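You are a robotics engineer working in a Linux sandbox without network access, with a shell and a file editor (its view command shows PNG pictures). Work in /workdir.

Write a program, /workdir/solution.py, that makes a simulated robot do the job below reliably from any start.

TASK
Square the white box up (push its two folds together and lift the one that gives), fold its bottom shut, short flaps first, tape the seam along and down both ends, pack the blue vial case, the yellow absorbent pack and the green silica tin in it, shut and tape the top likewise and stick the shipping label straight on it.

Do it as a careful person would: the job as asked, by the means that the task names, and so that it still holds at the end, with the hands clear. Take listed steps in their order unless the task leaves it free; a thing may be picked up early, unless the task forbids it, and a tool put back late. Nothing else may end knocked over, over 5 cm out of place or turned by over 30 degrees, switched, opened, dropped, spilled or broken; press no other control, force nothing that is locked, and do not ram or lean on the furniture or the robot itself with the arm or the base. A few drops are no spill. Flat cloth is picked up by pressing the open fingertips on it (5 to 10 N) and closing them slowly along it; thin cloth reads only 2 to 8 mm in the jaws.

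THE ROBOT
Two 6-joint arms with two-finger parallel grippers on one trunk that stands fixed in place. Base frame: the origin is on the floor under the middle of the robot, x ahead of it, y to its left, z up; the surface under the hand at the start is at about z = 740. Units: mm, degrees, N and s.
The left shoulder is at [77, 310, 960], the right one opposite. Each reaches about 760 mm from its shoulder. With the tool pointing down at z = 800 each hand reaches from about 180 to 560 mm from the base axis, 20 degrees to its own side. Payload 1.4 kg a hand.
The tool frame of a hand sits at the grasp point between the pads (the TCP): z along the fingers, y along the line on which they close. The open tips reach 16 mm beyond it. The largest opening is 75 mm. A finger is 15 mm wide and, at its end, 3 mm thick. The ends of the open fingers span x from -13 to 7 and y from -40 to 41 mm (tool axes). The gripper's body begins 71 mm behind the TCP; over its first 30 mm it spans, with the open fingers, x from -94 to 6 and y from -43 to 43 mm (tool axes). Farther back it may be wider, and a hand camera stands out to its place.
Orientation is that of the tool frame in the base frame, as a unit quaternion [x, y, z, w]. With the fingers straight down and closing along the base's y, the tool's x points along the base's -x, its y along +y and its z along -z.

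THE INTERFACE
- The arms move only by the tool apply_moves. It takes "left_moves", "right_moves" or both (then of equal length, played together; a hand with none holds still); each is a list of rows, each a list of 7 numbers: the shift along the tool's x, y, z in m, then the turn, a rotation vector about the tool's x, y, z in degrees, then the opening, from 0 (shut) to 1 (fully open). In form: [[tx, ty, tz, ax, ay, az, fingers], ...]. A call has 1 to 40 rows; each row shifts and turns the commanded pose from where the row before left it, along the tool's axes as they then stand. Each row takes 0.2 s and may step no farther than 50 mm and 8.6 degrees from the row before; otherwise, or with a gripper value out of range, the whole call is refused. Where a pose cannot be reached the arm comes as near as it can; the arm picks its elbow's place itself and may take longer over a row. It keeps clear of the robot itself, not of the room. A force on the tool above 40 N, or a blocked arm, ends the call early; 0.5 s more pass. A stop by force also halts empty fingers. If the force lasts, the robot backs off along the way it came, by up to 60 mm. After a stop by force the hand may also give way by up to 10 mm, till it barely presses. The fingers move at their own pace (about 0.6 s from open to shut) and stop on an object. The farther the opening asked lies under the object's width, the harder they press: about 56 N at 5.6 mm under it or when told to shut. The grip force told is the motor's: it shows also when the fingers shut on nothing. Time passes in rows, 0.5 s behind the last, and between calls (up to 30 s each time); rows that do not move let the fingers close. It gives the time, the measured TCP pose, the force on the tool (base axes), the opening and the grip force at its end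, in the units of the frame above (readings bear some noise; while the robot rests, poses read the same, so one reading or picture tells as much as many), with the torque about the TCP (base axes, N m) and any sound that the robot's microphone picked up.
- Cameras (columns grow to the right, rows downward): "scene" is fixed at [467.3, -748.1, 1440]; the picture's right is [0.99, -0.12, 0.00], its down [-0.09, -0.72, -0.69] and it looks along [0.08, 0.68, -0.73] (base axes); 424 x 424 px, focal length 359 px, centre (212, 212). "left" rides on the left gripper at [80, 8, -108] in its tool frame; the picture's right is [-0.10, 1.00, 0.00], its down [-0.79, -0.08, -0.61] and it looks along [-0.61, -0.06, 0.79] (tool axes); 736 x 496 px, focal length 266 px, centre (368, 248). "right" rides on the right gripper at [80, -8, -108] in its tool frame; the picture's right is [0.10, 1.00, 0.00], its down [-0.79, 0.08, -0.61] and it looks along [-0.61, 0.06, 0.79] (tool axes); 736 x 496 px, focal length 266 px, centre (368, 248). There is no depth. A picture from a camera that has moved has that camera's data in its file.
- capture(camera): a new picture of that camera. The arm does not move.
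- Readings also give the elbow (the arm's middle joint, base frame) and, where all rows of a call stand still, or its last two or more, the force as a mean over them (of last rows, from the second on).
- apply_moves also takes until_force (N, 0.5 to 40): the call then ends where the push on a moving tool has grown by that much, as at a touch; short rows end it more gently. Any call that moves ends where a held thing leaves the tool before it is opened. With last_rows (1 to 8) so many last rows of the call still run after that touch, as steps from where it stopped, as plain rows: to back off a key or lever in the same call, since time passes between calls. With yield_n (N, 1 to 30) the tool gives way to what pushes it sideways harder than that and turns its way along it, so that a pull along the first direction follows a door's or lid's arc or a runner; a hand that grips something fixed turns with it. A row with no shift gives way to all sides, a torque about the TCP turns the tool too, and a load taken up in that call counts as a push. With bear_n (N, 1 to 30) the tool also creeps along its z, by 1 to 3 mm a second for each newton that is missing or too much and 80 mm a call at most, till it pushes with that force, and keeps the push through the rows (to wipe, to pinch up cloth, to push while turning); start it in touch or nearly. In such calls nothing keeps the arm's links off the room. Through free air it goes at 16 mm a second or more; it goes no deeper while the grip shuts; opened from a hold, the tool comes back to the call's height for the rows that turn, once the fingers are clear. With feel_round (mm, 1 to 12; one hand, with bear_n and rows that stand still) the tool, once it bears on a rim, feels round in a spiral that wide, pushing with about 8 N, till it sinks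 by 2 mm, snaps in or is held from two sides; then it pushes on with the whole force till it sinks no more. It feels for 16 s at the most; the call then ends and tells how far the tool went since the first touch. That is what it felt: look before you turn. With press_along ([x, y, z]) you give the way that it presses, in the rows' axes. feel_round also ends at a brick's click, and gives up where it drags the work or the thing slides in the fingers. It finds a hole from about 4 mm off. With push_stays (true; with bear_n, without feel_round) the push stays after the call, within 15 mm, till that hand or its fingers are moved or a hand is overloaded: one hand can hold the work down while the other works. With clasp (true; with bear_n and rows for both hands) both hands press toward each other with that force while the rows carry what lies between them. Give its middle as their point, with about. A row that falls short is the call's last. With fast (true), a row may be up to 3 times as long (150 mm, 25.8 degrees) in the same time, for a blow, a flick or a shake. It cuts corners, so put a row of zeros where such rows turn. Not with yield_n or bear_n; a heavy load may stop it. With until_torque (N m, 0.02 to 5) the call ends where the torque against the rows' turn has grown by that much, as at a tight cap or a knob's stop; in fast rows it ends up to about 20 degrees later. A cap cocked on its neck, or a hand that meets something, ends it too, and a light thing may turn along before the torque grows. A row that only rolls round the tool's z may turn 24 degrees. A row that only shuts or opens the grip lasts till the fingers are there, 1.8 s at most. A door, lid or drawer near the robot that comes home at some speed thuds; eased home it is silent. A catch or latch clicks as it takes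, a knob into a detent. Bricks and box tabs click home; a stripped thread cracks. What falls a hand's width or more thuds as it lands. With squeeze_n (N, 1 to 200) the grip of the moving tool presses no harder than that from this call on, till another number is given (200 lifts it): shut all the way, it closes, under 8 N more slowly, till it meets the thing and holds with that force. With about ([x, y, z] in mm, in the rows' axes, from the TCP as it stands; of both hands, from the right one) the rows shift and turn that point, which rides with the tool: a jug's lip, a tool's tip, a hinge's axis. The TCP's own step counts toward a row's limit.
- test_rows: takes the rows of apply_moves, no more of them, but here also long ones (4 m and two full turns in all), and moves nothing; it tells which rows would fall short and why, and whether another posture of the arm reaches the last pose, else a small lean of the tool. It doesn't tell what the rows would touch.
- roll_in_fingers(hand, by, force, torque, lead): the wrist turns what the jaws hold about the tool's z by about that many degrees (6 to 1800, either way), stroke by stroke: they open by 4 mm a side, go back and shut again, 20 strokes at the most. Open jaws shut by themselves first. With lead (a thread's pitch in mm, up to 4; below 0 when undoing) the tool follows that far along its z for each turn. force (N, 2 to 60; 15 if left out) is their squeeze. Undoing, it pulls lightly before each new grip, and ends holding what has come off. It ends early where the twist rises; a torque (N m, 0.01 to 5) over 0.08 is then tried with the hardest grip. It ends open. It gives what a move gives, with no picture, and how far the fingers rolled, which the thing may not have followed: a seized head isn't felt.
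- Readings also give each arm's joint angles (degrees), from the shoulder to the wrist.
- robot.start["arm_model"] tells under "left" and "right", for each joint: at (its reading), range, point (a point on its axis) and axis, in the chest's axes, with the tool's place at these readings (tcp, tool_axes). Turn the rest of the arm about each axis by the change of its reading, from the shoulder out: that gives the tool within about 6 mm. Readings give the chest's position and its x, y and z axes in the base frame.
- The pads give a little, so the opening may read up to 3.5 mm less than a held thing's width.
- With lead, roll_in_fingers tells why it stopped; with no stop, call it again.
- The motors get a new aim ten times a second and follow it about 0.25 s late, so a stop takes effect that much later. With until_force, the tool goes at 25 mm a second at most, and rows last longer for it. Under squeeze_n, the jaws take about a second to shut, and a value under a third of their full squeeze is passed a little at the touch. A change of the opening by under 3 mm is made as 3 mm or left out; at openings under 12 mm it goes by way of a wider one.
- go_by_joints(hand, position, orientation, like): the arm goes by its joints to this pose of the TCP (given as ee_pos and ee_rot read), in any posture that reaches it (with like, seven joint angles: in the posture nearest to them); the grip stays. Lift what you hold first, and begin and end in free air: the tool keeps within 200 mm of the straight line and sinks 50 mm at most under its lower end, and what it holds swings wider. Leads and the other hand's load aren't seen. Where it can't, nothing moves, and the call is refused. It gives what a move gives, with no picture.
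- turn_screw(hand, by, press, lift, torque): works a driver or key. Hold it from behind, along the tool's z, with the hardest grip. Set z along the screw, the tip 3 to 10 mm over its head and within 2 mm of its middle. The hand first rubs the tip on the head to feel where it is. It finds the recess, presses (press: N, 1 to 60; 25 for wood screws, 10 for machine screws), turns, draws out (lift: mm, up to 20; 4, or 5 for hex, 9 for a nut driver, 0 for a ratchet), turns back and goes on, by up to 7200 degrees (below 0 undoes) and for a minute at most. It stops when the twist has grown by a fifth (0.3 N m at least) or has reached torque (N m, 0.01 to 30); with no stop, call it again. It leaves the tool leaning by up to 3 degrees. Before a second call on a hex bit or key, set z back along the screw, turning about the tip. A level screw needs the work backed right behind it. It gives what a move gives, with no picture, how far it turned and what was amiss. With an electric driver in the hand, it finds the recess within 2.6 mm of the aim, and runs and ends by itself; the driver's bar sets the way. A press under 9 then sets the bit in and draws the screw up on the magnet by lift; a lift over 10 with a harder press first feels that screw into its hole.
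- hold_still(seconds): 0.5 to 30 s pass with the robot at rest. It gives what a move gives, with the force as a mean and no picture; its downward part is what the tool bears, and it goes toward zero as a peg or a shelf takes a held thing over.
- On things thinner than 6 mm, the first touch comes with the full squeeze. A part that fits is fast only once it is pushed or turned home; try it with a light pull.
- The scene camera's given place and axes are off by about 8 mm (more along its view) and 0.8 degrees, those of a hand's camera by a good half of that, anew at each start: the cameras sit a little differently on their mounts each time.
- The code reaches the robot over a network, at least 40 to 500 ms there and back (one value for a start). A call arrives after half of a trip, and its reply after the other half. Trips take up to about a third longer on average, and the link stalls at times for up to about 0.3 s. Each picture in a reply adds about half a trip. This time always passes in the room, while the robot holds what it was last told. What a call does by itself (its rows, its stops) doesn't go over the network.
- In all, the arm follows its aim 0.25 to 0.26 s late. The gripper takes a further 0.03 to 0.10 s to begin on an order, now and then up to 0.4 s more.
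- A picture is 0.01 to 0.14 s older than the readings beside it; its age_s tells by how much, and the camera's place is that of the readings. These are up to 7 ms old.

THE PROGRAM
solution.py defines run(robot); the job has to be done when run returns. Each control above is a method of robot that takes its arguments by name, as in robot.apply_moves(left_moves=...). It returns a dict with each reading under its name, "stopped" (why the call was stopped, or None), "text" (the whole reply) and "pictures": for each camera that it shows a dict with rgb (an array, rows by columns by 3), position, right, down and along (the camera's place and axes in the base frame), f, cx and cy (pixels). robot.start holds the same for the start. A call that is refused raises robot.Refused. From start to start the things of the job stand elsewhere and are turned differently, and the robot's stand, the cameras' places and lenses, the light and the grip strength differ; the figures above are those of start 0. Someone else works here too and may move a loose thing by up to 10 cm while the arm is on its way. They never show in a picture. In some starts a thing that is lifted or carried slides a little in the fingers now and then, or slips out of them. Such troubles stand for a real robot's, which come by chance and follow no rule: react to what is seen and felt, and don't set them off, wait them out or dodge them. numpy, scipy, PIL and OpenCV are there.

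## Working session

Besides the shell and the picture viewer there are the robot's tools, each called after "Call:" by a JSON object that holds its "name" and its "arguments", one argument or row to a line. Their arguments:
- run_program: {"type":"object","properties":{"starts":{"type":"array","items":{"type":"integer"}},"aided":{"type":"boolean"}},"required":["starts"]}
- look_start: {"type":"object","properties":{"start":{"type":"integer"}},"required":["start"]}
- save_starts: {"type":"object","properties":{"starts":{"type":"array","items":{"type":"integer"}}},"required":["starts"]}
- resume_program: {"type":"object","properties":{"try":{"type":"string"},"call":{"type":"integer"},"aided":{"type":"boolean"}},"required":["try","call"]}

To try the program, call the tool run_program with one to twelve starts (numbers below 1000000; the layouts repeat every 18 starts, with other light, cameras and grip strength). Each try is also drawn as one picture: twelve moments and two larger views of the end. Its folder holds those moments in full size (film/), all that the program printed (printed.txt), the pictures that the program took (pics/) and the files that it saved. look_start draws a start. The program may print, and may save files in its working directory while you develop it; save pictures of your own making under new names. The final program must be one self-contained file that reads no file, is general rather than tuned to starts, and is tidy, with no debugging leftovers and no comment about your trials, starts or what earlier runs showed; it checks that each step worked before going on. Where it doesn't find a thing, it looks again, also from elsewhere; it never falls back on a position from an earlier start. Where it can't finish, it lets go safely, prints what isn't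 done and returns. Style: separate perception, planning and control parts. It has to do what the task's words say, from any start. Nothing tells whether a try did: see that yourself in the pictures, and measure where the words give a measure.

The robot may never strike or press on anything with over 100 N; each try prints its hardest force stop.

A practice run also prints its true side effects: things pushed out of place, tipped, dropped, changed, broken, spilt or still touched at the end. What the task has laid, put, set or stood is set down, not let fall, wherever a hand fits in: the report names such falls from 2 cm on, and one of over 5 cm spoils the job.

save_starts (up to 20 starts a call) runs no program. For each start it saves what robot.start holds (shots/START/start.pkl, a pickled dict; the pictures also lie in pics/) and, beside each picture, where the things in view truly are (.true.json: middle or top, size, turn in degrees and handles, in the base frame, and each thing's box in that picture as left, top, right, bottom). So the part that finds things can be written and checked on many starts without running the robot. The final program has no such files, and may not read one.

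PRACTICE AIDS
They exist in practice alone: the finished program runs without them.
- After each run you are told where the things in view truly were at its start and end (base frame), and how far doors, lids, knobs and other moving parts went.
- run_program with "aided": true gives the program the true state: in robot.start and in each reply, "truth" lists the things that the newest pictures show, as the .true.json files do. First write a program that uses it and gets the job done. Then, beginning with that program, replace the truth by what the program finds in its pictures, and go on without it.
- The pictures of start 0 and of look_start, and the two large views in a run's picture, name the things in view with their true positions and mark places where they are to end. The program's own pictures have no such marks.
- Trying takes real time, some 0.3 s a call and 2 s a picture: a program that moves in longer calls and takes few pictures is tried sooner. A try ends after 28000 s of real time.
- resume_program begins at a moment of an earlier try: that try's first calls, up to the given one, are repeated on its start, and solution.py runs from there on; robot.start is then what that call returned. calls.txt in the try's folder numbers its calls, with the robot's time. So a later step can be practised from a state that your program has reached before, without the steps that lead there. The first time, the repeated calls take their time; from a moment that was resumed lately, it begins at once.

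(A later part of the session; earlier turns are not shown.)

```bash
cd /workdir && cat src/g_job.py
```

```text
# ======================================================================================
# The job
# ======================================================================================

# Postures of the left arm from which its camera sees the table; the right arm mirrors them.
SURVEY = ((-29, -42, 145, 18, 24, -59), (-53, -42, 149, 23, -53, 20), (-25, 15, 95, 50, 0, -25),
          (14, 10, 95, 58, 0, 0), (16, 10, 104, 29, 63, 99), (-55, -15, 111, 70, -19, 95),
          (30, 30, 103, 62, 60, -81), (-10, -25, 125, 45, 10, 0))
LOOKOUTS = (SURVEY[7], SURVEY[0], SURVEY[1], SURVEY[3])
UNKNOWN_TABLE = [block((900, 0, 790), (1280, 2000, 100)), block((900, 0, 900), (520, 2000, 400))]
# Where each item lies across the box, and how high above its floor.
STOWAGE = {CASE: (-32, 0), PACK: (32, 0), TIN: (28, ITEM_SIZE[PACK][2])}


class Worker:
    """Looks, makes room, and picks things up and puts them down."""

    def __init__(self, robot):
        self.arms = Arms(robot)
        self.eyes = Eyes(robot, self.arms)
        self.bench = Bench()
        self.things = self.bench.things

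    def travel(self, **goals):
        self.arms.travel([*self.bench.blocks(), self.bench.table], **goals)

    def survey(self):
        for hand in HANDS:
            self.arms.anchor(hand)
        views, readings = [], []
        for posture in SURVEY:
            self.arms.travel(TRUNK + UNKNOWN_TABLE, **postured(posture, HANDS))
            views += self.eyes.look(*(CAMERAS if posture in LOOKOUTS[::2] else HANDS))
            readings += [self.arms.readings(hand) for hand in HANDS]
        self.eyes.calibrate(views, readings, self.bench)

    def glance(self, name, *states):
        """Looks for a thing without moving, and tells whether it was found."""
        views = self.eyes.look()
        self.bench.review(views, name)
        return self.bench.find(name, views, states)

    def seek(self, name, *states):
        """Looks for a thing from one place after another."""
        views = []
        for posture in LOOKOUTS:
            self.travel(**postured(posture, [hand for hand in HANDS if not self.arms.load[hand]]))
            views += self.eyes.look()
            self.bench.review(views, name)
            if self.bench.find(name, views, states):
                return self.things[name]
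        raise Trouble(f"the {name} is not to be seen")

    def see(self, name, *states):
        return self.things[name] if self.glance(name, *states) else self.seek(name, *states)

    def make_room(self, recipe, name, *also):
        """Moves what has to be moved for a recipe, and gives it with all its values settled."""
        for _ in range(7):
            plan = Planner(self.bench, *(self.things[one] for one in (name, *also))).plan(recipe)
            if plan.in_the_way:
                self.set_aside(plan.in_the_way[0], plan.script.sweep)
            elif plan.place:
                self.shift(name, plan.place)
            else:
                return recipe.given(**plan.values)
            recipe = recipe.like(plan.values)
        raise Trouble(f"no room can be made to work on the {name}")

    def prepare(self, recipe, *names):
        """Takes the hands to the first pose of a recipe, and gives it settled for the things as seen from there."""
        for _ in range(4):
            settled = self.make_room(recipe, *names)
            before = [self.things[name] for name in names]
            self.travel(**settled(*before)["ready"][0].aims)
            seen = self.glance(names[-1])
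            if not seen:
                self.seek(names[-1])
            if not has_moved(before[-1], self.things[names[-1]]):
                self.travel(**settled(*(self.things[name] for name in names))["ready"][0].aims)
                return settled
        raise Trouble(f"the {names[-1]} does not stay where it is")

    def script(self, recipe, name):
        return self.prepare(recipe, name)(self.things[name])

    def shift(self, name, goal):
        script = self.script((dragging if name == FLAT else shifting).given(goal=goal), name)
        self.arms.follow(script["take"], 5)
        self.arms.follow(script["shift"], 7, 2)
        self.bench.put(self.things[name].at(goal))
        self.arms.follow(script["leave"])
        self.see(name)

    def pick_up(self, name, hand, script):
        width, squeeze, weight = HOLDING[name]
        self.arms.follow(script["take"], 10)
        self.arms.grip(squeeze, **{hand: 0.0})
        if abs(self.arms.width(hand) - width) > 7:
            raise Trouble(f"the {name} is not in the fingers")
        self.arms.load[hand] = Load(self.things.pop(name), script.grasp, weight)
        self.arms.follow(script["lift"], 10)

    def put_down(self, hand, place, opening):
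        """Sets what a hand carries down from just above a place, and lets go of it."""
        thing, grasp, _ = self.arms.load[hand]
        self.arms.move(5, **{hand: place @ grasp})
        self.arms.load[hand] = None
        self.bench.put(thing.at(place))
        self.arms.grip(**{hand: opening})
        self.arms.move(12, **{hand: (place @ grasp).backed(75)})

    def move_thing(self, name, hand, recipe):
        script = self.script(recipe, name)
        self.pick_up(name, hand, script)
        self.arms.follow(script["carry"], 20, 5)
        self.put_down(hand, script.result.place, script["leave"][0].aims[hand].grip)
        self.see(name)

    def set_aside(self, name, sweep):
        item = self.things[name]
        hand = nearer_hand(item)
        spot = Planner(self.bench, item).free_spot(hand, sweep)
        self.move_thing(name, hand, setting_aside.given(hand=hand, spot=spot))


# The width of each thing in the fingers, the squeeze for it, and its weight.
HOLDING = {CASE: (50, 15, 1), PACK: (51, 10, 0.5), TIN: (48, 15, 0.5), GUN: (21, 200, 4)}


def postured(posture, hands):
    return {hand: Aim(tool_at(hand, mirrored(hand, posture)), 1.0) for hand in hands}


def has_moved(before, after):
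    distance, angle = before.place.apart(after.place)
    return distance > 16 or angle > 8


def nearer_hand(thing):
    return "left" if thing.place.p[1] > 0 else "right"


class Job(Worker):
    """The steps of the task."""

    def __init__(self, robot):
        super().__init__(robot)
        self.gun_home = None

    def steps(self):
        return [("find the things", self.survey),
                ("square the box up", self.square_up),
                ("stand the box on end", self.stand_up),
                ("fold the bottom's short flaps in", self.fold_short),
                ("shut and tape the bottom", self.shut_and_tape),
                ("turn the box over", self.turn_over),
                *((f"pack the {name}", partial(self.pack, name)) for name in STOWAGE),
                ("fold the top's short flaps in", self.fold_short),
                ("shut and tape the top", self.shut_and_tape),
                ("put the tape gun back", self.return_gun)]

    @property
    def box(self):
        return self.things[BOX]

    def change_box(self, **changes):
        self.bench.put(replace(self.box, **changes))

    def tip_of(self, hand):
        return self.arms.tool(hand) @ self.arms.aim[hand].at

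    def lift_fold(self):
        """Brings the fold of the flat box half way up, and gives the script by which that goes on."""
        recipe = self.prepare(opening.given(height=UPPER_LAYER), FLAT)
        flat, height, wanted = self.things[FLAT], UPPER_LAYER + 2, UPPER_LAYER
        self.arms.follow(recipe(flat)["sound"], 4)
        table = self.tip_of("right")[2]
        for _ in range(9):
            script = recipe(flat, height=height)
            self.arms.follow(script["take"], 4)
            reached, span = self.tip_of("right")[2] - table, self.tip_of("left") - self.tip_of("right")
            if self.arms.pushing("right") @ unit(span) < 5:
                self.arms.move(8, left=script["take"][0].aims["left"], right=script["ready"][0].aims["right"])
                height, wanted = height - 3, wanted - 0.7
                continue
            if abs(reached - wanted) < 0.8:
                self.arms.follow(script["lift"], 5)
                if np.linalg.norm(self.tip_of("left") - self.tip_of("right")) < np.linalg.norm(span) - 9:
                    self.things.pop(FLAT)
                    return script
                self.arms.follow(script["lift"][-2:2:-1] + script["take"][-1:], 5)
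                wanted += 1.0
            self.arms.follow(script["take"][-2::-1], 5)
            height += wanted - reached
        raise Trouble("the fold does not give")

    def square_up(self):
        if FLAT in self.things:
            script = self.lift_fold()
        else:
            script = self.script(opening.given(height=-6).here(), BOX)
            self.arms.follow(script["sound"][:1] + script["take"] + script.get("lift", []), 4)
        self.bench.put(script.result)
        self.arms.follow(script["raise"] + script["clear"], 5)
        self.travel(left=REST["left"])
        self.arms.follow(script["over"], 6)
        if self.see(BOX, *(replace(self.box, lean=lean) for lean in (40, 75))).lean > 30:
            raise Trouble("the box has sprung back too far")

    def stand_up(self):
        script = self.script(standing_up, BOX)
        self.arms.follow(script["take"], 8)
        self.arms.grip(25, left=0.0, right=0.0)
        self.arms.follow(script["turn"], 8, 2.5)
        self.arms.follow(script["rest"], 3)
        self.arms.grip(3, left=0.0, right=0.0)
        self.arms.follow(script["swing"], 3)
        self.bench.put(script.result)
        self.arms.grip(left=0.5, right=0.5)
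        self.arms.follow(script["leave"], 10)
        self.see(BOX)

    def bend(self, recipe, hand, flap):
        script = self.script(recipe.given(hand=hand, flap=flap), BOX)
        self.arms.follow(script["take"], 10)
        self.arms.follow(script["bend"], 6, 4, squeeze=25)
        self.bench.put(script.result)
        self.arms.follow(script["leave"], 12)

    def push_flaps(self, recipe):
        script = self.script(recipe, BOX)
        self.arms.follow(script["fold"], 6, 4)
        self.bench.put(script.result)
        self.arms.follow(script["leave"], 10, 4)
        return self.see(BOX).flaps

    def fold_short(self):
        self.make_room(folding_short, BOX)
        for hand, flap in zip(HANDS, SHORT_FLAPS):
            self.bend(bending_short, hand, flap)
        if min(self.push_flaps(folding_short)[:2]) < 70:
            raise Trouble("a short flap has sprung back too far")
        self.bench.put(self.box.folded(90, *SHORT_FLAPS))

    def fold_long(self):
        for flap in LONG_FLAPS:
            self.bend(bending_long, "left", flap)
        if min(self.push_flaps(folding_long)[2:]) < 36:
            raise Trouble("a long flap has sprung back too far")

    def shut_and_tape(self):
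        self.make_room(taping.given(grasp=WORKING_GRASP), BOX, GUN)
        self.fold_long()
        self.take_gun()
        self.tape()
        self.park_gun()

    def take_gun(self):
        if not self.gun_home:
            self.prepare(parking_gun, GUN)
            self.gun_home = self.things[GUN].place
            self.move_thing(GUN, "right", parking_gun)
        self.pick_up(GUN, "right", self.script(taking_gun, GUN))

    def tape(self):
        gun, grasp, _ = self.arms.load["right"]
        recipe = taping.given(grasp=grasp).here()
        recipe = recipe.given(**Planner(self.bench, self.box, gun).plan(recipe).values)
        self.travel(**recipe(self.box, gun)["ready"][0].aims)
        self.glance(BOX)
        script = recipe(self.box, gun)
        for name, step in (("ready", 8), ("hold", 5), ("start", 4), ("brace", 8), ("finish", 4), ("cut", 4), ("leave", 8)):
            self.arms.follow(script[name], step)
        self.change_box(flaps=SHUT)

    def park_gun(self):
        gun, grasp, _ = self.arms.load["right"]
        self.travel(left=REST["left"], right=(gun.place @ grasp).raised(60))
        self.put_down("right", gun.place, 0.7)
        self.see(GUN)

    def return_gun(self):
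        self.move_thing(GUN, "right", returning_gun.given(home=self.gun_home))

    def turn_over(self):
        if not self.box.bottom_shut:
            self.change_box(tip=180.0, lean=0.0, flaps=UPRIGHT, bottom_shut=True)
        if self.box.tip == 180:
            script = self.script(laying_down, BOX)
            self.arms.follow(script["take"], 4)
            self.arms.follow(script["turn"], 6)
            self.bench.put(script.result)
            self.arms.follow(script["leave"], 4)
            self.see(BOX)
        self.stand_up()

    def pack(self, name):
        hand, (across, base) = nearer_hand(self.things[name]), STOWAGE[name]
        recipe = self.prepare(packing.given(hand=hand, across=across, base=base), BOX, name)
        item = self.things[name]
        script = recipe(self.box, item)
        self.pick_up(name, hand, script)
        self.travel(**{hand: script["above"][0].aims[hand]._replace(grip=0.0)})
        self.glance(BOX)
        script = recipe(self.box, item)
        self.arms.move(10, **{hand: [pose.aims[hand]._replace(grip=0.0) for pose in script["above"] + script["lower"]]})
        self.arms.load[hand] = None
        self.arms.grip(**{hand: script["leave"][0].aims[hand].grip})
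        self.arms.follow(script["leave"], 12)


def run(robot):
    job = Job(robot)
    for what, step in job.steps():
        step()
```

```bash
cd /workdir && cat src/e_planning3.py
```

```text
# --- the recipes ----------------------------------------------------------------------

X, Y = EYE[0], EYE[1]
END_WALL = HALF_LENGTH + HALF_CARD
REST = {hand: Aim(tool_at(hand, mirrored(hand, (-10, -25, 125, 45, 10, 0))), 1.0) for hand in HANDS}


def touch(frame, point, R, into, force=0.0, grip=0.0, down=0.0):
    """The fingertips at a point of a frame, leading with the corner that meets the surface first."""
    x, y, _ = np.tanh(4 * into @ R)
    at = vec(9 * x - 3, 3 * y * (grip == 0), 16)
    return Aim(frame @ placing(at, vec(*point), R), grip, frame.R @ into * force - UP * down, at)


def turning(hand, a, b):
    """Aims from one to another that turn the tool the way its joints can go."""
    start, end = joints_at(hand, a.tool), joints_at(hand, b.tool)
    return [b._replace(tool=Frame(a.tool.toward(b.tool, share).p, tool_at(hand, start + (end - start) * share).R))
            for share in (0.25, 0.5, 0.75, 1)]


def both(aim_of):
    return {hand: aim_of(hand, SIDE[hand]) for hand in HANDS}


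def way(start, goal, bow):
    """Places from a start to a goal, on a line that may bow toward the robot or away."""
    return [start.toward(goal, share).shifted(X * bow * sin(180 * share)) for share in (0.25, 0.5, 0.75, 1)]


@recipe(tilt=(0, 14, 40), apart=(60, 110, 150), near=(-40, 10, 60), bow=(-60, 0, 60))
def dragging(flat, goal, tilt, apart, near, bow):
    """Two fingertips on top of the flat box slide it over the table."""
    def press(place, height, force=0, toward=None):
        def aim(hand, side):
            point = vec(-near, apart * side, 11 + height)
            aim = touch(Frame(), place @ point, leaning(-25 * side, tilt, -25 * side), -UP, force)
            drag = (toward or place) @ point - place @ point
            return aim._replace(push=aim.push + drag / (np.linalg.norm(drag) + 1) * force * 0.6)
        return both(aim)

    script, places = Script(), [flat.place, *way(flat.place, goal, bow)]
    script.add("ready", flat.model, **press(flat.place, 45))
    for force in (0, 5):
        script.add("take", flat.model, **press(flat.place, 0, force))
    for place, toward in zip(places, [*places[1:], goal]):
        script.add("shift", flat.at(place).model, **press(place, 0, 5, toward))
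    for height in (0, 45):
        script.add("leave", **press(goal, height))
    return script


@recipe(left_toward=(-110, -50, -10), left_tilt=(20, 45, 70), right_toward=(10, 55, 120), right_tilt=(20, 42, 70),
        left_roll=(-100, 0, 100), right_roll=(-100, 0, 100), follow=(0, 0.5, 1), near=(-25, 0, 25),
        up=(-15, 10, 30), bow=(-60, 0, 60))
def shifting(carton, goal, left_toward, left_tilt, right_toward, right_tilt, left_roll, right_roll,
             follow, near, up, bow):
    """Two fingertips, one on each end wall, slide the box over the table."""
    lean = {"left": (left_toward, left_tilt, left_toward + left_roll),
            "right": (right_toward, right_tilt, right_toward + right_roll)}

    def hold(place, gap, force=0, raised=0):
        middle = (carton.place.yaw + goal.yaw) / 2
        turn = rot_z(follow * (place.yaw - middle) + (middle - 90) / 2 - place.yaw)
        point = vec(0, near, carton.attitude.p[2] + up + raised) - X * up * sin(carton.lean) * sin(carton.tip)
        return both(lambda hand, side: touch(place, point + X * side * (END_WALL + gap),
                                             turn @ leaning(*lean[hand]), -side * X, force))

    script = Script()
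    script.add("ready", carton.solid, **hold(carton.place, 28, raised=10))
    script.add("take", carton.solid, **hold(carton.place, 0))
    for place in (carton.place, *way(carton.place, goal, bow)):
        script.add("shift", carton.at(place).solid, **hold(place, 0, 8))
    for gap in (0, 25):
        script.add("leave", carton.at(goal).solid, **hold(goal, gap, raised=gap / 3))
    return script


SLACK, UPPER_LAYER = 8.0, 10.2


def lying(angle):
    """The place of the box in that of the flat box, when its short walls have come up by an angle."""
    return level(0, 75 - HALF_WIDTH * cos(angle), 90, 0)


@recipe(station=((450, 500, 560), (-260, -100, 100), (-25, 0, 25)),
        left_toward=(-115, -90, -50), left_tilt=(20, 28, 36), right_lean=(15, 18, 26), right_forward=(5, 14, 30))
def opening(box, height, left_toward, left_tilt, right_lean, right_forward):
    """One open finger of the right hand pushes its fold toward the other and carries it up by friction.

    It takes the walls well past square, so that they spring back to about square. The fold gives
    only if that finger is on the upper layer alone and the left hand's on the lower one.
    """
    start = 0 if box.name == FLAT else 90 - box.lean
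    floor = (box.place @ lying(start).inverse if start else box.place) @ Frame(Y * SLACK)

    def raised_to(angle):
        return Carton(BOX, floor @ lying(angle), tip=90, lean=90 - angle)

    def stop(force=0, down=6, back=0, raised=0):
        point = (0, 185 + back, raised + 6 * sin(left_tilt))
        return touch(floor, point, leaning(left_toward, left_tilt), -Y, force, down=down)

    def finger(angle, gap, z, push=ZERO):
        R, tip = axes((tan(right_forward), tan(right_lean), -1), (-1, 0.15, 0)), vec(6, -FULL_OPENING / 2, 16)
        point = vec(0, -35 - 150 * cos(angle) - gap, 150 * sin(angle) + z)
        return Aim(floor @ placing(tip, point, R), 1.0, floor.R @ push, tip)

    def fold(angle, force, raised=0):
        return finger(angle, 0, 3.5 + raised, vec(0, cos(angle), -sin(angle)) * force)

    script, away = Script(), SLACK + 14
    script.add("ready", box.model, left=stop(0, 0, 0, 35), right=finger(start, away, 40))
    script.add("sound", box.model, left=stop(0, 0), right=finger(start, away, min(height, 1)))
    script.add("sound", left=stop(), right=finger(start, away, min(height, 1), -4 * UP))
    for gap, force in ((12, 0), (-6, 0), (0, 10 * (start < 15))):
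        script.add("take", left=stop(force), right=finger(start, gap, height, Y * force))
    for angle, force in ((9, 12), (9, 28), (16, 22), (28, 14), (45, 9), (60, 8), (75, 8), (90, 8)):
        if angle > start:
            script.add("lift" if angle < 50 else "raise", left=stop(force * cos(angle)), right=fold(angle, force))
    script.add("clear", raised_to(90).model, left=stop(0, 0, 8, 0))
    script.add("clear", raised_to(90).model, left=stop(0, 0, 20, 40))
    script.add("rest", raised_to(135).model, left=REST["left"])
    for angle, force, raised in ((105, 7, 0), (120, 6, 0), (132, 5, 0), (141, 5, 0), (128, 4, 0), (112, 2, 0),
                                 (96, 0, 0), (84, 0, 12), (84, 0, 40)):
        script.add("over", right=fold(angle, force, raised))
    script.result = raised_to(85)
    return script.then(standing_up(script.result, y=np.clip(script.result.place.p[1], -100, 60)))


@recipe(station=((470, 510, 570), (-170, -20, 130), (65, 90, 115)),
        x=(380, 402, 470), y=(-170, -10, 130), yaw=(62, 90, 118), pitch=(7, 15, 22), last=(14, 19, 27),
        lift=(25, 45, 70), up=(-8, 6, 25), deep=(17, 23, 34))
def standing_up(carton, x, y, yaw, pitch, last, lift, up, deep):
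    """Both hands pinch the short flaps that face the robot and turn that end up.

    The wrists cannot turn all the way, so the flaps swing in a light grip for the last part.
    """
    grasp = axes((0, sin(pitch), -cos(pitch)), Y)

    def pinch(box, grip, back=0, raised=0, turn=0):
        return both(lambda hand, side: Aim(box.frame.raised(raised) @ Frame(
            (side * HALF_LENGTH - up * sin(box.lean), -up * cos(box.lean), SHORT_HINGE + FLAP - deep + back), rot_x(turn) @ grasp), grip))

    def tipped(tip):
        box = replace(carton, lean=0.0, tip=tip)
        shift = HALF_WIDTH * (1 - cos(tip)) + box.depth * sin(tip)
        return box.at(level(x, y, yaw) @ Frame(Y * shift))

    script = Script()
    script.add("ready", carton.solid, **pinch(carton, 0.6, 68, 15))
    script.add("take", carton.solid, **pinch(carton, 0.6, 55))
    script.add("take", carton.without(*SHORT_FLAPS), False, **pinch(carton, 0.6))
    for share in np.linspace(0, 1, 7):
        box = replace(carton, lean=0.0, tip=90 + (last - 90) * share,
                      place=carton.place.toward(tipped(last).place, share))
        height = lift + (18 - lift) * share
        script.add("turn", box.at(box.place.raised(height)).solid, **pinch(box, 0, raised=height))
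    script.add("rest", **pinch(tipped(last), 0, raised=1))
    for tip in np.linspace(last, 0, 3)[1:]:
        script.add("swing", tipped(tip).solid, **pinch(tipped(tip), 0, raised=-1, turn=tip - last))
    script.add("leave", tipped(0).solid, **pinch(tipped(0), 0.5, 68, turn=-last - 15))
    script.result = tipped(0)
    return script.then(folding_short(tipped(0)))


FOLDING_STATION = ((380, 425, 470), (-170, -10, 130), (62, 90, 118))
TAPING_STATION = ((420, 490, 540), (-170, -60, 60), (118, 134, 152))
TAPE_END = 54.0
# A flap that has been folded by some angle springs back to about this share of it.
KEPT = 0.42
# The way along each flap's hinge to the robot, for a short flap, or to the left, for a long one.
TOWARD = (-1, 1, 1, -1)


def bending(carton, hand, flap, angle, along, pitch, deep, flipped):
    """A hand pinches a flap and turns it about its hinge. Pushed instead, the light box would slide or shear."""
    toward = TOWARD[flap]
    pointing = vec(-toward * sin(pitch), 0, -cos(pitch))
    grasp = Frame((toward * along, 0, FLAP - deep), axes(pointing, (1 - 2 * flipped) * toward * np.cross(pointing, Y)))
    script, start, end = Script(), carton.flaps[flap], KEPT * angle

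    def add(name, angle, grip, back=0, **other):
        box = carton.folded(angle, flap)
        script.add(name, box.model if back else box.without(flap), False,
                   **{hand: Aim((box.hinge(flap, angle) @ grasp).backed(back), grip)}, **other)

    add("ready", start, 0.6, 70, **{OTHER[hand]: REST[OTHER[hand]]})
    add("take", start, 0.6)
    for step in (*np.linspace(start, angle, 5), (angle + end) / 2, end):
        add("bend", step, 0.0)
    add("bend", end, 0.5)
    add("leave", end, 0.5, 70)
    script.result = carton.folded(end, flap)
    return script


bending_short = recipe(FOLDING_STATION, angle=(36, 42, 50), along=(-45, -10, 25), pitch=(22, 40, 55), deep=(16, 20, 26),
                       flipped=[False])(bending)
bending_long = recipe(angle=(72, 82, 84), along=(78, 88, 92), pitch=(30, 55, 75), deep=(16, 20, 28),
                      flipped=[False, True])(bending)


def on_flap(carton, flap, R, along, angle, force=0, out=HALF_CARD, radius=57):
    """A fingertip on the outside of a flap, with the tool's axes given in those of the box."""
    hinge = replace(carton, lean=0.0).hinge(flap, angle)
    return touch(hinge, (TOWARD[flap] * along, out, radius), hinge.R.T @ carton.frame.R @ R, -Y, force)


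@recipe(station=FOLDING_STATION, forward=(2, 8, 16), near=(-25, -8, 20))
def folding_short(carton, forward, near):
    """Each short flap, already bent, is pushed deep into the box, so that it springs back to about level."""
    def add(name, hands, angle, tilt=32, **how):
        script.add(name, carton.without(*SHORT_FLAPS), **{hand: on_flap(
            carton, HANDS.index(hand), axes((-SIDE[hand] * tan(tilt), -tan(forward), -1), SIDE[hand] * X),
            near, angle, **how) for hand in hands})

    script = Script()
    add("ready", HANDS, 0, out=28, radius=105)
    add("fold", HANDS, 0, out=15)
    for angle, force in ((20, 0), (45, 3), (70, 4), (100, 4), (130, 4)):
        add("fold", HANDS, angle, force=force)
    for hand, (angle, tilt) in product(HANDS, ((145, 20), (160, 8), (170, 7), (160, 8), (145, 20), (130, 35))):
        add("fold", [hand], angle, tilt, force=2)
    for angle, radius in ((100, 57), (60, 57), (30, 110)):
        add("leave", HANDS, angle, radius=radius)
    script.result = carton.folded(85, *SHORT_FLAPS)
    return script


@recipe(right_along=(-40, -15, 40), right_slant=(-0.1, 0.3, 0.9), right_tilt=(15, 30, 50),
        left_along=(-10, 15, 50), left_slant=(0, 0.15, 0.6), left_tilt=(35, 52, 68))
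def folding_long(carton, right_along, right_slant, right_tilt, left_along, left_slant, left_tilt):
    """Both long flaps, already bent, are pushed a little past level."""
    right, left = (right_slant, -sin(right_tilt), -cos(right_tilt)), (-sin(left_tilt), left_slant, -cos(left_tilt))

    def add(name, angle, **how):
        script.add(name, carton.folded(max(angle, 35), *LONG_FLAPS).without(*SHORT_FLAPS),
                   right=on_flap(carton, 2, axes(right, Y), right_along, angle, **how),
                   left=on_flap(carton, 3, axes(left, Y), left_along, angle, **how))

    script = Script()
    add("ready", 15, out=20, radius=105)
    for angle, force in ((15, 0), (35, 0), (55, 4), (75, 8), (90, 10), (106, 12)):
        add("fold", angle, force=force)
    for angle, force in ((80, 4), (45, 0)):
        add("leave", angle, force=force)
    add("leave", 15, out=20, radius=105)
    script.result = carton.folded(46, *LONG_FLAPS)
    return script


@recipe(station=TAPING_STATION, hold_along=(50, 68, 85), hold_tilt=(22, 32, 38), brace_along=(-30, 45, 62),
        brace_toward=(100, 130, 150), brace_tilt=(35, 62, 76), brace_grip=(0.6, 0.8, 1), flip=[0, 180])
def taping(carton, gun, grasp, hold_along, hold_tilt, brace_along, brace_toward, brace_tilt, brace_grip, flip):
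    """The left hand holds the flaps shut, then steadies the box; the right one rolls the tape on."""
    script, top, box = Script(), carton.top, replace(carton, flaps=SHUT).solid
    wall = END_WALL + ROLLER_RADIUS

    def roll(name, along, height, lean, push=ZERO, **left):
        R = axes(Y, (-sin(lean), 0, -cos(lean)))
        place = top @ placing(ROLLER, vec(along, 0, height), R)
        aim = Aim(place @ grasp, 0.0, top.R @ push, grasp.inverse @ ROLLER)
        script.add(name, box, carried=gun.at(place).model, right=aim, **left)

    def hold(height, force=0):
        return touch(top, (hold_along, 0, height), axes((-sin(hold_tilt), 0, -cos(hold_tilt)), X), -UP, force, 1.0)

    def brace(height, force=0):
        across = -66 + brace_grip * FULL_OPENING / 2 * abs(cos(brace_toward))
        return touch(top, (brace_along, across, height), leaning(brace_toward, brace_tilt, brace_toward + flip),
                     -UP, force, brace_grip)

    # The arm is so soft at the roller that it is led clear past each corner before it presses the other way.
    on_top, pause = ROLLER_RADIUS, -25
    roll("ready", -wall - 40, -25, -20, left=hold(75))
    for height, force in ((45, 0), (0, 12), (0, 26)):
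        script.add("hold", box, left=hold(height, force))
    for along, height, force in ((-wall - 15, -TAPE_END, 0), (-wall, -TAPE_END, 0), (-wall, -TAPE_END, 5), (-wall, -14, 5)):
        roll("wall", along, height, -20, X * force)
    roll("start", -wall, on_top + 10, -20, 3 * X)
    roll("start", 8 - END_WALL, on_top + 10, -15)
    roll("start", 8 - END_WALL, on_top, -15, -6 * UP)
    roll("start", pause, on_top, 0, -6 * UP)
    for aim in (hold(0), hold(35), *turning("left", hold(35), brace(35)), brace(0), brace(0, 28)):
        roll("brace", pause, on_top, 0, -6 * UP, left=aim)
    for along, lean, force in ((40, 20, 6), (80, 35, 6), (END_WALL - 6, 50, 5), (END_WALL + 6, 55, 2), (wall + 8, 60, 0)):
        roll("finish", along, on_top, lean, -force * UP)
    roll("finish", wall + 8, -8, 60)
    for height in (-8, -TAPE_END):
        roll("finish", wall, height, 60, -5 * X)
    roll("cut", wall, -TAPE_END, 30, -4 * X)
    roll("leave", wall + 20, -TAPE_END, 30)
    roll("leave", wall + 20, 45, 30, left=brace(0))
    script.add("leave", box, left=brace(35))
    return script


@recipe(station=((385, 440, 490), (-170, -10, 130), (62, 90, 118)),
        x=(440, 495, 540), y=(-170, -10, 130), yaw=(65, 90, 115), cant=(8, 12, 15), roll=(12, 25, 42), up=(30, 42, 48))
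def laying_down(carton, x, y, yaw, cant, roll, up):
    """The open fingertips clasp the end walls and turn the open end from below toward the robot."""
    fin = vec(0, -cos(roll), -sin(roll))

    def clasp(box, gap, force=0):
        return both(lambda hand, side: touch(
            box.frame, (side * (END_WALL + gap), -up, 0),
            axes(-side * X * cos(cant) - fin * sin(cant), -fin), -side * X, force, 1.0))

    script, lying = Script(), replace(carton, place=level(x, y, yaw), tip=90.0)
    script.add("ready", carton.solid, **clasp(carton, 25))
    for force in (0, 15):
        script.add("take", carton.solid, **clasp(carton, 0, force))
    for share in np.linspace(0, 1, 7):
        box = replace(carton, place=carton.place.toward(lying.place, share).raised(14), tip=180 - 90 * share)
        script.add("turn", box.solid, **clasp(box, 0, 15))
    for gap, force in ((0, 15), (0, 0), (25, 0)):
        script.add("leave", lying.solid, **clasp(lying, gap, force))
    script.result = lying
    return script.then(standing_up(lying, x=420, y=y))


def grasp_of(point, tilt, flipped=False, turn=0.0):
    """The tool in a thing's frame, pointing down and along its x."""
    return Frame(ZERO, rot_z(turn)) @ Frame(point, axes((sin(tilt), 0, -cos(tilt)), X if flipped else -X))


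# The gun can be picked up as it lies only with the near grasp, and worked only with the other.
NEAR_GRASP = grasp_of((-99.5, HANDLE[1], 21), 20)
WORKING_GRASP = grasp_of((-85.5, HANDLE[1], 21), 15, flipped=True)


def add_taking(script, thing, hand, grasp, opening, lift):
    tool = thing.place @ grasp
    script.add("ready", thing.model, **{hand: Aim(tool.backed(75), opening), OTHER[hand]: REST[OTHER[hand]]})
    script.add("take", thing.model, **{hand: Aim(tool, opening)})
    script.add("lift", **{hand: Aim(tool.raised(lift), 0.0)})
    script.grasp = grasp


def moving(thing, hand, grasp, goal, opening, lift):
    script = Script()
    add_taking(script, thing, hand, grasp, opening, lift)
    for place in way(thing.place.raised(lift), goal.raised(lift), 0):
        script.add("carry", carried=thing.at(place).model, **{hand: Aim(place @ grasp, 0.0)})
    script.add("put", **{hand: Aim(goal @ grasp, 0.0)})
    for back in (0, 75):
        script.add("leave", thing.at(goal).model, **{hand: Aim((goal @ grasp).backed(back), opening)})
    script.result = thing.at(goal)
    return script


def item_grasp(item, tilt, ahead, flipped, end, spin):
    height = ITEM_SIZE[item.name][2]
    if item.name == TIN:
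        return grasp_of((0, 0, height - 12), tilt, flipped, spin - item.place.yaw)
    return grasp_of((ahead, 0, height - 10), tilt, flipped, end)


@recipe(tilt=(0, 15, 40), spin=(-100, 0, 100), turn=(-90, 0, 90), lift=(12, 20, 120), end=[0, 180], flipped=[False, True])
def setting_aside(item, hand, spot, tilt, spin, turn, lift, end, flipped):
    grasp = item_grasp(item, tilt, 0, flipped, end, spin)
    return moving(item, hand, grasp, level(*spot[:2], item.place.yaw + turn), 1.0, lift)


@recipe(x=(400, 520, 640), y=(-560, -420, -250), yaw=(30, 62, 100), lift=(15, 25, 60))
def parking_gun(gun, x, y, yaw, lift):
    """The gun is laid down at an angle at which the working grasp is within reach."""
    script = moving(gun, "right", NEAR_GRASP, level(x, y, yaw), 0.7, lift)
    script.update({"next " + name: run for name, run in taking_gun(script.result).items()})
    return script


@recipe(lift=(25, 50, 60))
def returning_gun(gun, home, lift):
    return moving(gun, "right", NEAR_GRASP, home, 0.7, lift)


@recipe()
def taking_gun(gun):
    script = Script()
    add_taking(script, gun, "right", WORKING_GRASP, 0.7, 60)
    return script


FLOOR = HALF_CARD - SHORT_HINGE


@recipe(station=((360, 420, 480), (-170, 0, 150), (55, 90, 125)),
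        tilt=(0, 10, 30), ahead=(-10, 5, 26), along=(-12, 0, 12), cant=(4, 12, 16), spin=(-100, 0, 100),
        end=[0, 180], flipped=[False, True])
def packing(carton, item, hand, across, base, tilt, ahead, along, cant, spin, end, flipped):
    """An item goes in lengthwise, canted so that the hand stays in the middle of the box."""
    script, size = Script(), ITEM_SIZE[item.name]
    grasp = item_grasp(item, tilt, ahead, flipped, end, spin)
    add_taking(script, item, hand, grasp, 1.0, 60)
    heading = spin - item.place.yaw if item.name == TIN else end
    slant = np.sign(across) * cant
    R = rot_x(slant) @ rot_z(90 + 90 * SIDE[hand] - heading)
    inside = carton.frame @ Frame((along, across, FLOOR + base + size[1] / 2 * sin(cant)), R)
    out = carton.frame.R @ vec(0, -across, LONG_HINGE + FLAP + 20 - FLOOR - base)
    loose = (size[1] + 7) / FULL_OPENING
    for name, share, grip in (("above", 1, 0), ("lower", 0.6, 0), ("lower", 0.3, 0), ("lower", 0, 0),
                              ("leave", 0.1, loose), ("leave", 0.6, loose), ("leave", 1, loose)):
        script.add(name, carton.model, False, **{hand: Aim(inside.shifted(out * share) @ grasp, grip or size[1] / 75)})
    script.result = item.at(carton.frame @ level(along, across, 0, FLOOR + base))
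    return script
```

```bash
cd /workdir && cat src/e_planning2.py src/b_shapes.py src/e_planning.py
```

```text
# --- scripts, and how they are fitted to the table ------------------------------------

# The aims of the hands, the model of the thing that they work on, whether the fingers may touch
# it, the model of a thing that the first of the hands carries, and whether the pose is binding.
Pose = namedtuple("Pose", "aims worked touching carried binding")
Plan = namedtuple("Plan", "values place script worst in_the_way")
# A shortfall is 0 where there is ample room and 10 where there is none left.
AMPLE, BEARABLE = 4.0, 7.5


class Script(dict):
    """Named runs of poses. A hand that has no aim in a pose stays where it is."""

    def add(self, name, worked=None, touching=True, carried=None, **aims):
        self.setdefault(name, []).append(Pose(aims, worked, touching, carried, True))

    def then(self, following):
        """Makes the place at which this script ends suit the one that is to follow."""
        self["then"] = [pose._replace(binding=False) for pose in following.poses[::2]]
        return self

    @property
    def poses(self):
        aims, poses = {}, []
        for pose in (pose for run in self.values() for pose in run):
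            aims = {**pose.aims, **{hand: aim for hand, aim in aims.items() if hand not in pose.aims}}
            poses.append(pose._replace(aims=aims))
        return poses

    @property
    def sweep(self):
        """Balls for all that moves."""
        groups = []
        for pose in self.poses:
            groups += [arm_shape(hand, joints_at(hand, aim.tool), aim.grip) for hand, aim in pose.aims.items()]
            groups += [bulk(model) for model in (pose.worked, pose.carried) if model]
        return balls(*groups)


class Recipe:
    """Writes a script for things from free values: ranges as (least, usual, most), choices as lists."""

    def __init__(self, write, free, station=None):
        self.write, self.free, self.station = write, free, station

    def __call__(self, *things, **values):
        usual = {name: free[0] if isinstance(free, list) else free[1] for name, free in self.free.items()}
        return self.write(*things, **{**usual, **values})

    def given(self, **values):
        """The same recipe with these values settled."""
        free = {name: free for name, free in self.free.items() if name not in values}
        return Recipe(partial(self.write, **values), free, self.station)

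    def like(self, values):
        """The same recipe with these values as its usual ones."""
        free = {name: (free[0], values[name], free[2]) if isinstance(free, tuple) else free
                for name, free in self.free.items()}
        return Recipe(self.write, free, self.station)

    def here(self):
        return Recipe(self.write, self.free)


def recipe(station=None, **free):
    """A station holds the ranges of x, y and yaw within which the thing may be shifted first."""
    return lambda write: Recipe(write, free, station)


def bulk(model):
    return balls((model.edges[::2], 2.0), (model.skin[::3], 2.0))


def shortfall(room, wanted):
    return 10 * np.maximum(1 - np.asarray(room) / wanted, 0)


class Planner:
    """Tunes a recipe till its poses are within reach and clear of what stands about."""

    def __init__(self, bench, thing, *also_handled):
        self.bench, self.thing, self.also_handled = bench, thing, also_handled
        handled = [one.name for one in (thing, *also_handled)]
        others = [other for other in bench.things.values() if other.name not in handled]
        groups = [TRUNK] + [other.model.blocks for other in others]
        self.names = np.array(["trunk"] + [other.name for other in others])
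        self.blocks = [b for group in groups for b in group]
        self.firsts = np.cumsum([0] + [len(group) for group in groups[:-1]])
        self.already = self._crowding(thing.model)
        self._postures = {}

    def plan(self, recipe):
        """A plan for the thing where it stands if that will do, and round the items if that can be."""
        plan = self._plan_at(recipe, None)
        if plan.worst > AMPLE and recipe.station:
            shifted = self._plan_at(recipe, recipe.station)
            if shifted.worst < plan.worst - 2 * (plan.worst < BEARABLE):
                plan = shifted
        if plan.worst > BEARABLE:
            raise Trouble(f"there is no room to work on the {self.thing.name}")
        return plan

    def _plan_at(self, recipe, station):
        plan = self._tune(recipe, station, ITEM_SIZE)
        if plan.worst < BEARABLE and plan.in_the_way:
            around = self._tune(recipe.like(plan.values), station, ())
            if around.worst < AMPLE:
                return around
        return plan

    def _tune(self, recipe, station, movable):
        ranges = {name: free for name, free in recipe.free.items() if isinstance(free, tuple)}
        choices = {name: free for name, free in recipe.free.items() if isinstance(free, list)}
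        choices = [dict(zip(choices, chosen)) for chosen in product(*choices.values())]
        low, usual, high = np.array([*ranges.values(), *(station or ())], float).reshape(-1, 3).T
        scale, fixed = (high - low) / 4, ~np.isin(self.names, list(movable))
        low, high = (low - usual) / scale, (high - usual) / scale

        def weigh(steps, chosen):
            numbers = usual + steps * scale
            values = {**dict(zip(ranges, numbers)), **chosen}
            place = level(*numbers[-3:]) if station else None
            script = recipe(self.thing.at(place or self.thing.place), *self.also_handled, **values)
            own, others = self.shortfalls(script)
            misfit = np.concatenate([own.ravel(), others[:, fixed].ravel()])
            in_the_way = self.names[~fixed & (others.max(0) > AMPLE)].tolist()
            return np.concatenate([misfit, 0.7 * steps]), Plan(values, place, script, misfit.max(), in_the_way)

        def best(starts, count):
            return sorted(starts, key=lambda start: np.linalg.norm(weigh(*start)[0]))[:count]

        def starts():
            yield from best([(0 * usual, chosen) for chosen in choices], 2)
            random = np.random.default_rng(0)
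            yield from best([(0.8 * random.uniform(low, high), choices[k % len(choices)])
                             for k in range(5 * len(usual))], 2)

        plans = []
        for steps, chosen in starts():
            if len(usual):
                steps = descend(lambda steps: weigh(steps, chosen)[0], steps, low, high)
            plans.append(weigh(steps, chosen)[1])
            if plans[-1].worst < AMPLE + 0.8 * (len(plans) - 1) or recipe.station and not station:
                break
        return min(plans, key=lambda plan: plan.worst)

    def _nearness(self, shape, wanted):
        return shortfall(np.minimum.reduceat(gaps(shape, self.blocks), self.firsts), wanted)

    def _crowding(self, model):
        """How far a thing comes too near to each of the others and, last, to the table's edge."""
        low = model.edges[model.edges[:, 2] < TABLE + 14]
        return np.append(self._nearness(bulk(model), 22), shortfall(self.bench.inset(low).min(initial=99) + 35, 35))

    def _posture(self, hand, aim):
        """The arm's shape, whole and in two parts, and its shortfalls that the work has no part in."""
        key = hand, aim.grip, aim.tool.p.tobytes(), aim.tool.R.tobytes()
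        if key not in self._postures:
            q = joints_at(hand, aim.tool)
            shape = arm_shape(hand, q, aim.grip)
            fingers, rest = (Balls(*(part[(shape.radii == 0) == kind] for part in shape)) for kind in (True, False))
            own = shortfall((joint_margin(q), gaps(rest, [self.bench.table])[0]), (12, 14))
            if len(self._postures) > 1000:
                self._postures.clear()
            self._postures[key] = shape, fingers, rest, own, self._nearness(shape, 20)
        return self._postures[key]

    def shortfalls(self, script):
        """For each pose: those of the hands at their work, and those toward each other thing."""
        own, others = [], []
        for pose in script.poses:
            mine, near, shapes = np.zeros(11), np.zeros((4, len(self.names))), []
            for k, (hand, aim) in enumerate(pose.aims.items()):
                shape, fingers, rest, mine[4 * k:4 * k + 2], near[k] = self._posture(hand, aim)
                shapes.append(shape)
                if pose.worked:
                    mine[4 * k + 2] = shortfall(gaps(rest, pose.worked.blocks).min(), 10)
                    mine[4 * k + 3] = shortfall(gaps(fingers, pose.worked.blocks).min() + 11 * pose.touching, 8)
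            if len(shapes) == 2:
                mine[8] = shortfall(gap_between(*shapes), 30)
            if pose.carried:
                near[2] = self._nearness(bulk(pose.carried), 16)
                if len(shapes) == 2:
                    mine[9] = shortfall(gaps(shapes[1], pose.carried.blocks).min(), 14)
            if pose.worked:
                *near[3], mine[10] = np.maximum(self._crowding(pose.worked) - self.already, 0)
            own.append(mine if pose.binding else AMPLE * mine / (mine + 8))
            others.append(near if pose.binding else AMPLE * near / (near + 8))
        return np.array(own), np.vstack(others)

    def free_spot(self, hand, sweep):
        """A place for the thing within easy reach, well away from all else and from a sweep."""
        spots = GRID[::3, ::3].reshape(-1, 3)
        reach = np.linalg.norm((spots - arm_base(hand))[:, :2], axis=1)
        spots = spots[(reach > 260) & (reach < 500) & (self.bench.inset(spots) > 45)]
        reach = np.linalg.norm((spots - arm_base(hand))[:, :2], axis=1)
        low = sweep.centres[:, 2] - sweep.radii < TABLE + 60
        swept = (cdist(spots[:, :2], sweep.centres[low, :2]) - sweep.radii[low]).min(1, initial=999)
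        beside = np.array([gaps(balls((spot + UP * 25, 0)), self.blocks).min() for spot in spots])
        worth = (np.minimum(swept, 110) + np.minimum(beside, 100) + 0.25 * np.minimum(SIDE[hand] * spots[:, 1], 450)
                 - 0.05 * np.linalg.norm(spots - self.thing.place.p, axis=1) - 0.6 * np.maximum(reach - 410, 0))
        size = ITEM_SIZE[self.thing.name][0] / 2
        worth[(swept < size + 20) | (beside < size + 20)] = -np.inf
        if np.isinf(worth.max(initial=-np.inf)):
            raise Trouble(f"there is no free place for the {self.thing.name}")
        return spots[worth.argmax()]


def descend(misfit, values, low, high):
    """The values between bounds, sought from the ones given, that make the sum of squared misfits small."""
    now = misfit(values)
    for _ in range(10):
        if np.abs(now).max() < 1.5:
            break
        slopes = np.column_stack([misfit(values + step * 0.05) - now for step in np.eye(len(values))]) / 0.05
        pull = -slopes.T @ now
        slopes[:, ((values <= low) & (pull < 0)) | ((values >= high) & (pull > 0))] = 0
        trials = [np.clip(values - np.linalg.solve(slopes.T @ slopes + damping * np.eye(len(values)), slopes.T @ now),
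                          low, high) for damping in (0.3, 5, 60, 800)]
        after, best = min(((misfit(trial), trial) for trial in trials), key=lambda pair: pair[0] @ pair[0])
        gain = now @ now - after @ after
        if gain > 0:
            values, now = best, after
        if gain < 1 + 0.03 * now @ now:
            break
    return values


# ======================================================================================
# Models of the robot and the things
# ======================================================================================

Block = namedtuple("Block", "frame half")
Balls = namedtuple("Balls", "centres radii")


def block(centre, size, R=EYE):
    return Block(Frame(centre, R), np.asarray(size, float) / 2)


def balls(*groups):
    """Joins groups of centres, each with one radius or with its own radii."""
    groups = [(np.atleast_2d(centres), radius) for centres, radius in groups]
    return Balls(np.vstack([c for c, _ in groups]),
                 np.concatenate([np.zeros(len(c)) + radius for c, radius in groups]))


def carried(frame, shape):
    return Balls(frame @ shape.centres, shape.radii)


def gaps(shape, blocks):
    """The distance from the nearest ball of the shape to each block."""
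    places, halves = np.array([(b.frame.p, b.half) for b in blocks]).transpose(1, 0, 2)[..., None]
    local = np.array([b.frame.R.T for b in blocks]) @ (shape.centres.T.copy() - places)
    beyond = np.abs(local) - halves
    distance = np.sqrt((np.maximum(beyond, 0) ** 2).sum(1)) + np.minimum(beyond.max(1), 0)
    return (distance - shape.radii).min(1)


def gap_between(a, b):
    def facing(shape, other):
        beyond = shape.centres - np.clip(shape.centres, other.centres.min(0), other.centres.max(0))
        distance = np.linalg.norm(beyond, axis=1)
        return distance < max(distance.min() + 1, 140)

    i, j = facing(a, b), facing(b, a)
    return (cdist(a.centres[i], b.centres[j]) - a.radii[i, None] - b.radii[j]).min()


def finger_points():
    """Points on the skin of one finger of a shut gripper, in the tool's axes."""
    sections = ((16, -12, 3), (-19, -33, 10), (-45, -55, 19), (-68, -94, 27))
    points = []
    for lower, upper in zip(sections, sections[1:]):
        for z, fin, thickness in np.linspace(lower, upper, 3, endpoint=upper is sections[-1]):
            points += [line((fin, y, z), (6, y, z), 16) for y in (0, thickness)]
    return np.vstack(points)


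FINGER = finger_points()
PALM = np.array(list(product(np.linspace(-88, 0, 7), np.linspace(-39, 39, 6), (-77, -95))))
ARM_LINKS = {1: balls((line((0, 0, 60), (0, 0, 264), 35), 48)),
             2: balls((line((-60, 0, 30), (-60, 0, 245), 25), 36)),
             3: balls((line((0, -20, 0), (0, 20, 0), 20), 38), (line(ZERO, (0, 0, 74), 25), 36)),
             4: balls((line((-45, 0, 0), (20, 0, 0), 20), 36))}
TRUNK = [block((20, 0, 840), (300, 900, 110)), block((20, 0, 1100), (90, 90, 500))]
TABLE_TOP = block((900, 0, TABLE - 50), (1280, 2000, 100))


@lru_cache(maxsize=64)
def hand_shape(hand, grip):
    """Balls that fill the gripper and its camera, in the tool's axes."""
    finger = FINGER + vec(0, grip * FULL_OPENING / 2, 0)
    camera = camera_mount(hand).p
    return balls((finger, 0), (finger * vec(1, -1, 1), 0), (PALM, 7),
                 (line((-10, 0, -112), camera, 10), 6), (camera + vec(2, 0, -2), 17),
                 (line((-44, 0, -125), (-44, 0, -166), 14), 35))


def arm_shape(hand, q, grip):
    frames = chain(hand, q)
    links = [carried(frames[k], shape) for k, shape in ARM_LINKS.items()]
    return balls(carried(frames[-1], hand_shape(hand, grip)), *links)


# ======================================================================================
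# Planning
# ======================================================================================

FINGERTIP = vec(0, 0, 15)

# Where a tool is to be, how far its fingers are open (None: as they are), and the force with
# which it is to push at a point of its own.
Aim = namedtuple("Aim", "tool grip push at", defaults=(None, ZERO, FINGERTIP))

TRAVEL_GAP = 22.0
JOINT_STEP = 4.0


class Route:
    """Finds a way in joint space for one arm, round blocks and the other arm."""

    def __init__(self, hand, shape_at, blocks, other_arm, start, goal):
        self.hand, self.shape_at, self.blocks, self.other_arm = hand, shape_at, blocks, other_arm
        self.start, self.goal, self.gap = start, goal, TRAVEL_GAP
        self.ends = [(q, self.clearance(q)) for q in (start, goal)]
        self.margin = min(6.0, joint_margin(start), joint_margin(goal)) - 0.1

    def clearance(self, q):
        shape = self.shape_at(q)
        return min(gaps(shape, self.blocks).min(), gap_between(shape, self.other_arm) - 10)

    def is_free(self, q):
        """Near its two ends the way may lie as close to things as the ends themselves do."""
        needed = min(self.gap, *(gap - 2 + self.gap / 60 * np.abs(q - end).max() for end, gap in self.ends))
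        return joint_margin(q) >= self.margin and self.clearance(q) >= needed

    def is_open(self, a, b):
        return all(self.is_free(q) for q in joint_line(a, b, JOINT_STEP / 2)[::-1])

    def find(self):
        for self.gap, tries in ((TRAVEL_GAP, 300), (TRAVEL_GAP / 2, 1200)):
            way = [self.start, self.goal] if self.is_open(self.start, self.goal) else self._search(tries)
            if way:
                return way
        raise Trouble(f"the {self.hand} arm finds no free way")

    def _search(self, tries):
        random = np.random.default_rng(0)
        low, high = np.minimum(self.start, self.goal), np.maximum(self.start, self.goal)
        trees = [self._sprout(self.start), self._sprout(self.goal)]
        for attempt in range(tries):
            spread = 25 + attempt / 8
            target = np.clip(random.uniform(low - spread, high + spread), JOINT_LOW, JOINT_HIGH)
            one = self._grow(trees[attempt % 2], target, 8)
            two = self._grow(trees[1 - attempt % 2], one[-1], 200)
            if np.allclose(one[-1], two[-1]):
                way = one + two[-2::-1]
                return self._shorten(way[::-1] if attempt % 2 else way)
        return None

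    def _sprout(self, root):
        """A tree whose first branches lead the tool straight up, back and outward."""
        tool, tree = tool_at(self.hand, root), [[root]]
        ways_out = UP, -tool.R[:, 2], vec(0, SIDE[self.hand], 0)
        for direction in (*ways_out, *map(sum, combinations(ways_out, 2))):
            way = [root]
            for distance in range(10, 160, 10):
                q = joints_at(self.hand, tool.shifted(direction * distance))
                if np.abs(q - way[-1]).max() > 3 * JOINT_STEP or not self.is_free(q):
                    break
                way = way + [q]
                tree.append(way)
        return tree

    def _grow(self, tree, target, steps):
        """A tree is a list of ways from its root; the nearest one is led on toward the target."""
        way = min(tree, key=lambda w: np.linalg.norm(w[-1] - target))
        for q in joint_line(way[-1], target, JOINT_STEP * 0.75)[:steps]:
            if not self.is_free(q):
                break
            way = way + [q]
            tree.append(way)
        return way

    def _shorten(self, way):
        short, at = [way[0]], 0
        while at < len(way) - 1:
            ahead = range(len(way) - 1, at + 1, -2)
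            at = next((k for k in ahead if self.is_open(way[at], way[k])), at + 1)
            short.append(way[at])
        return short


def joint_line(a, b, step):
    return np.linspace(a, b, int(np.abs(b - a).max() / step) + 2)[1:]


def mirrored(hand, q):
    """A posture of the left arm, as this arm takes it."""
    side = SIDE[hand]
    return np.asarray(q, float) * vec(side, 1, 1, 1, side, side)


def leaning(toward, by, yaw=0.0):
    """The tool pointing down, turned by yaw, then leant so that it points toward a bearing."""
    return rot_z(toward) @ rot_y(-by) @ rot_z(yaw - toward) @ DOWN
```

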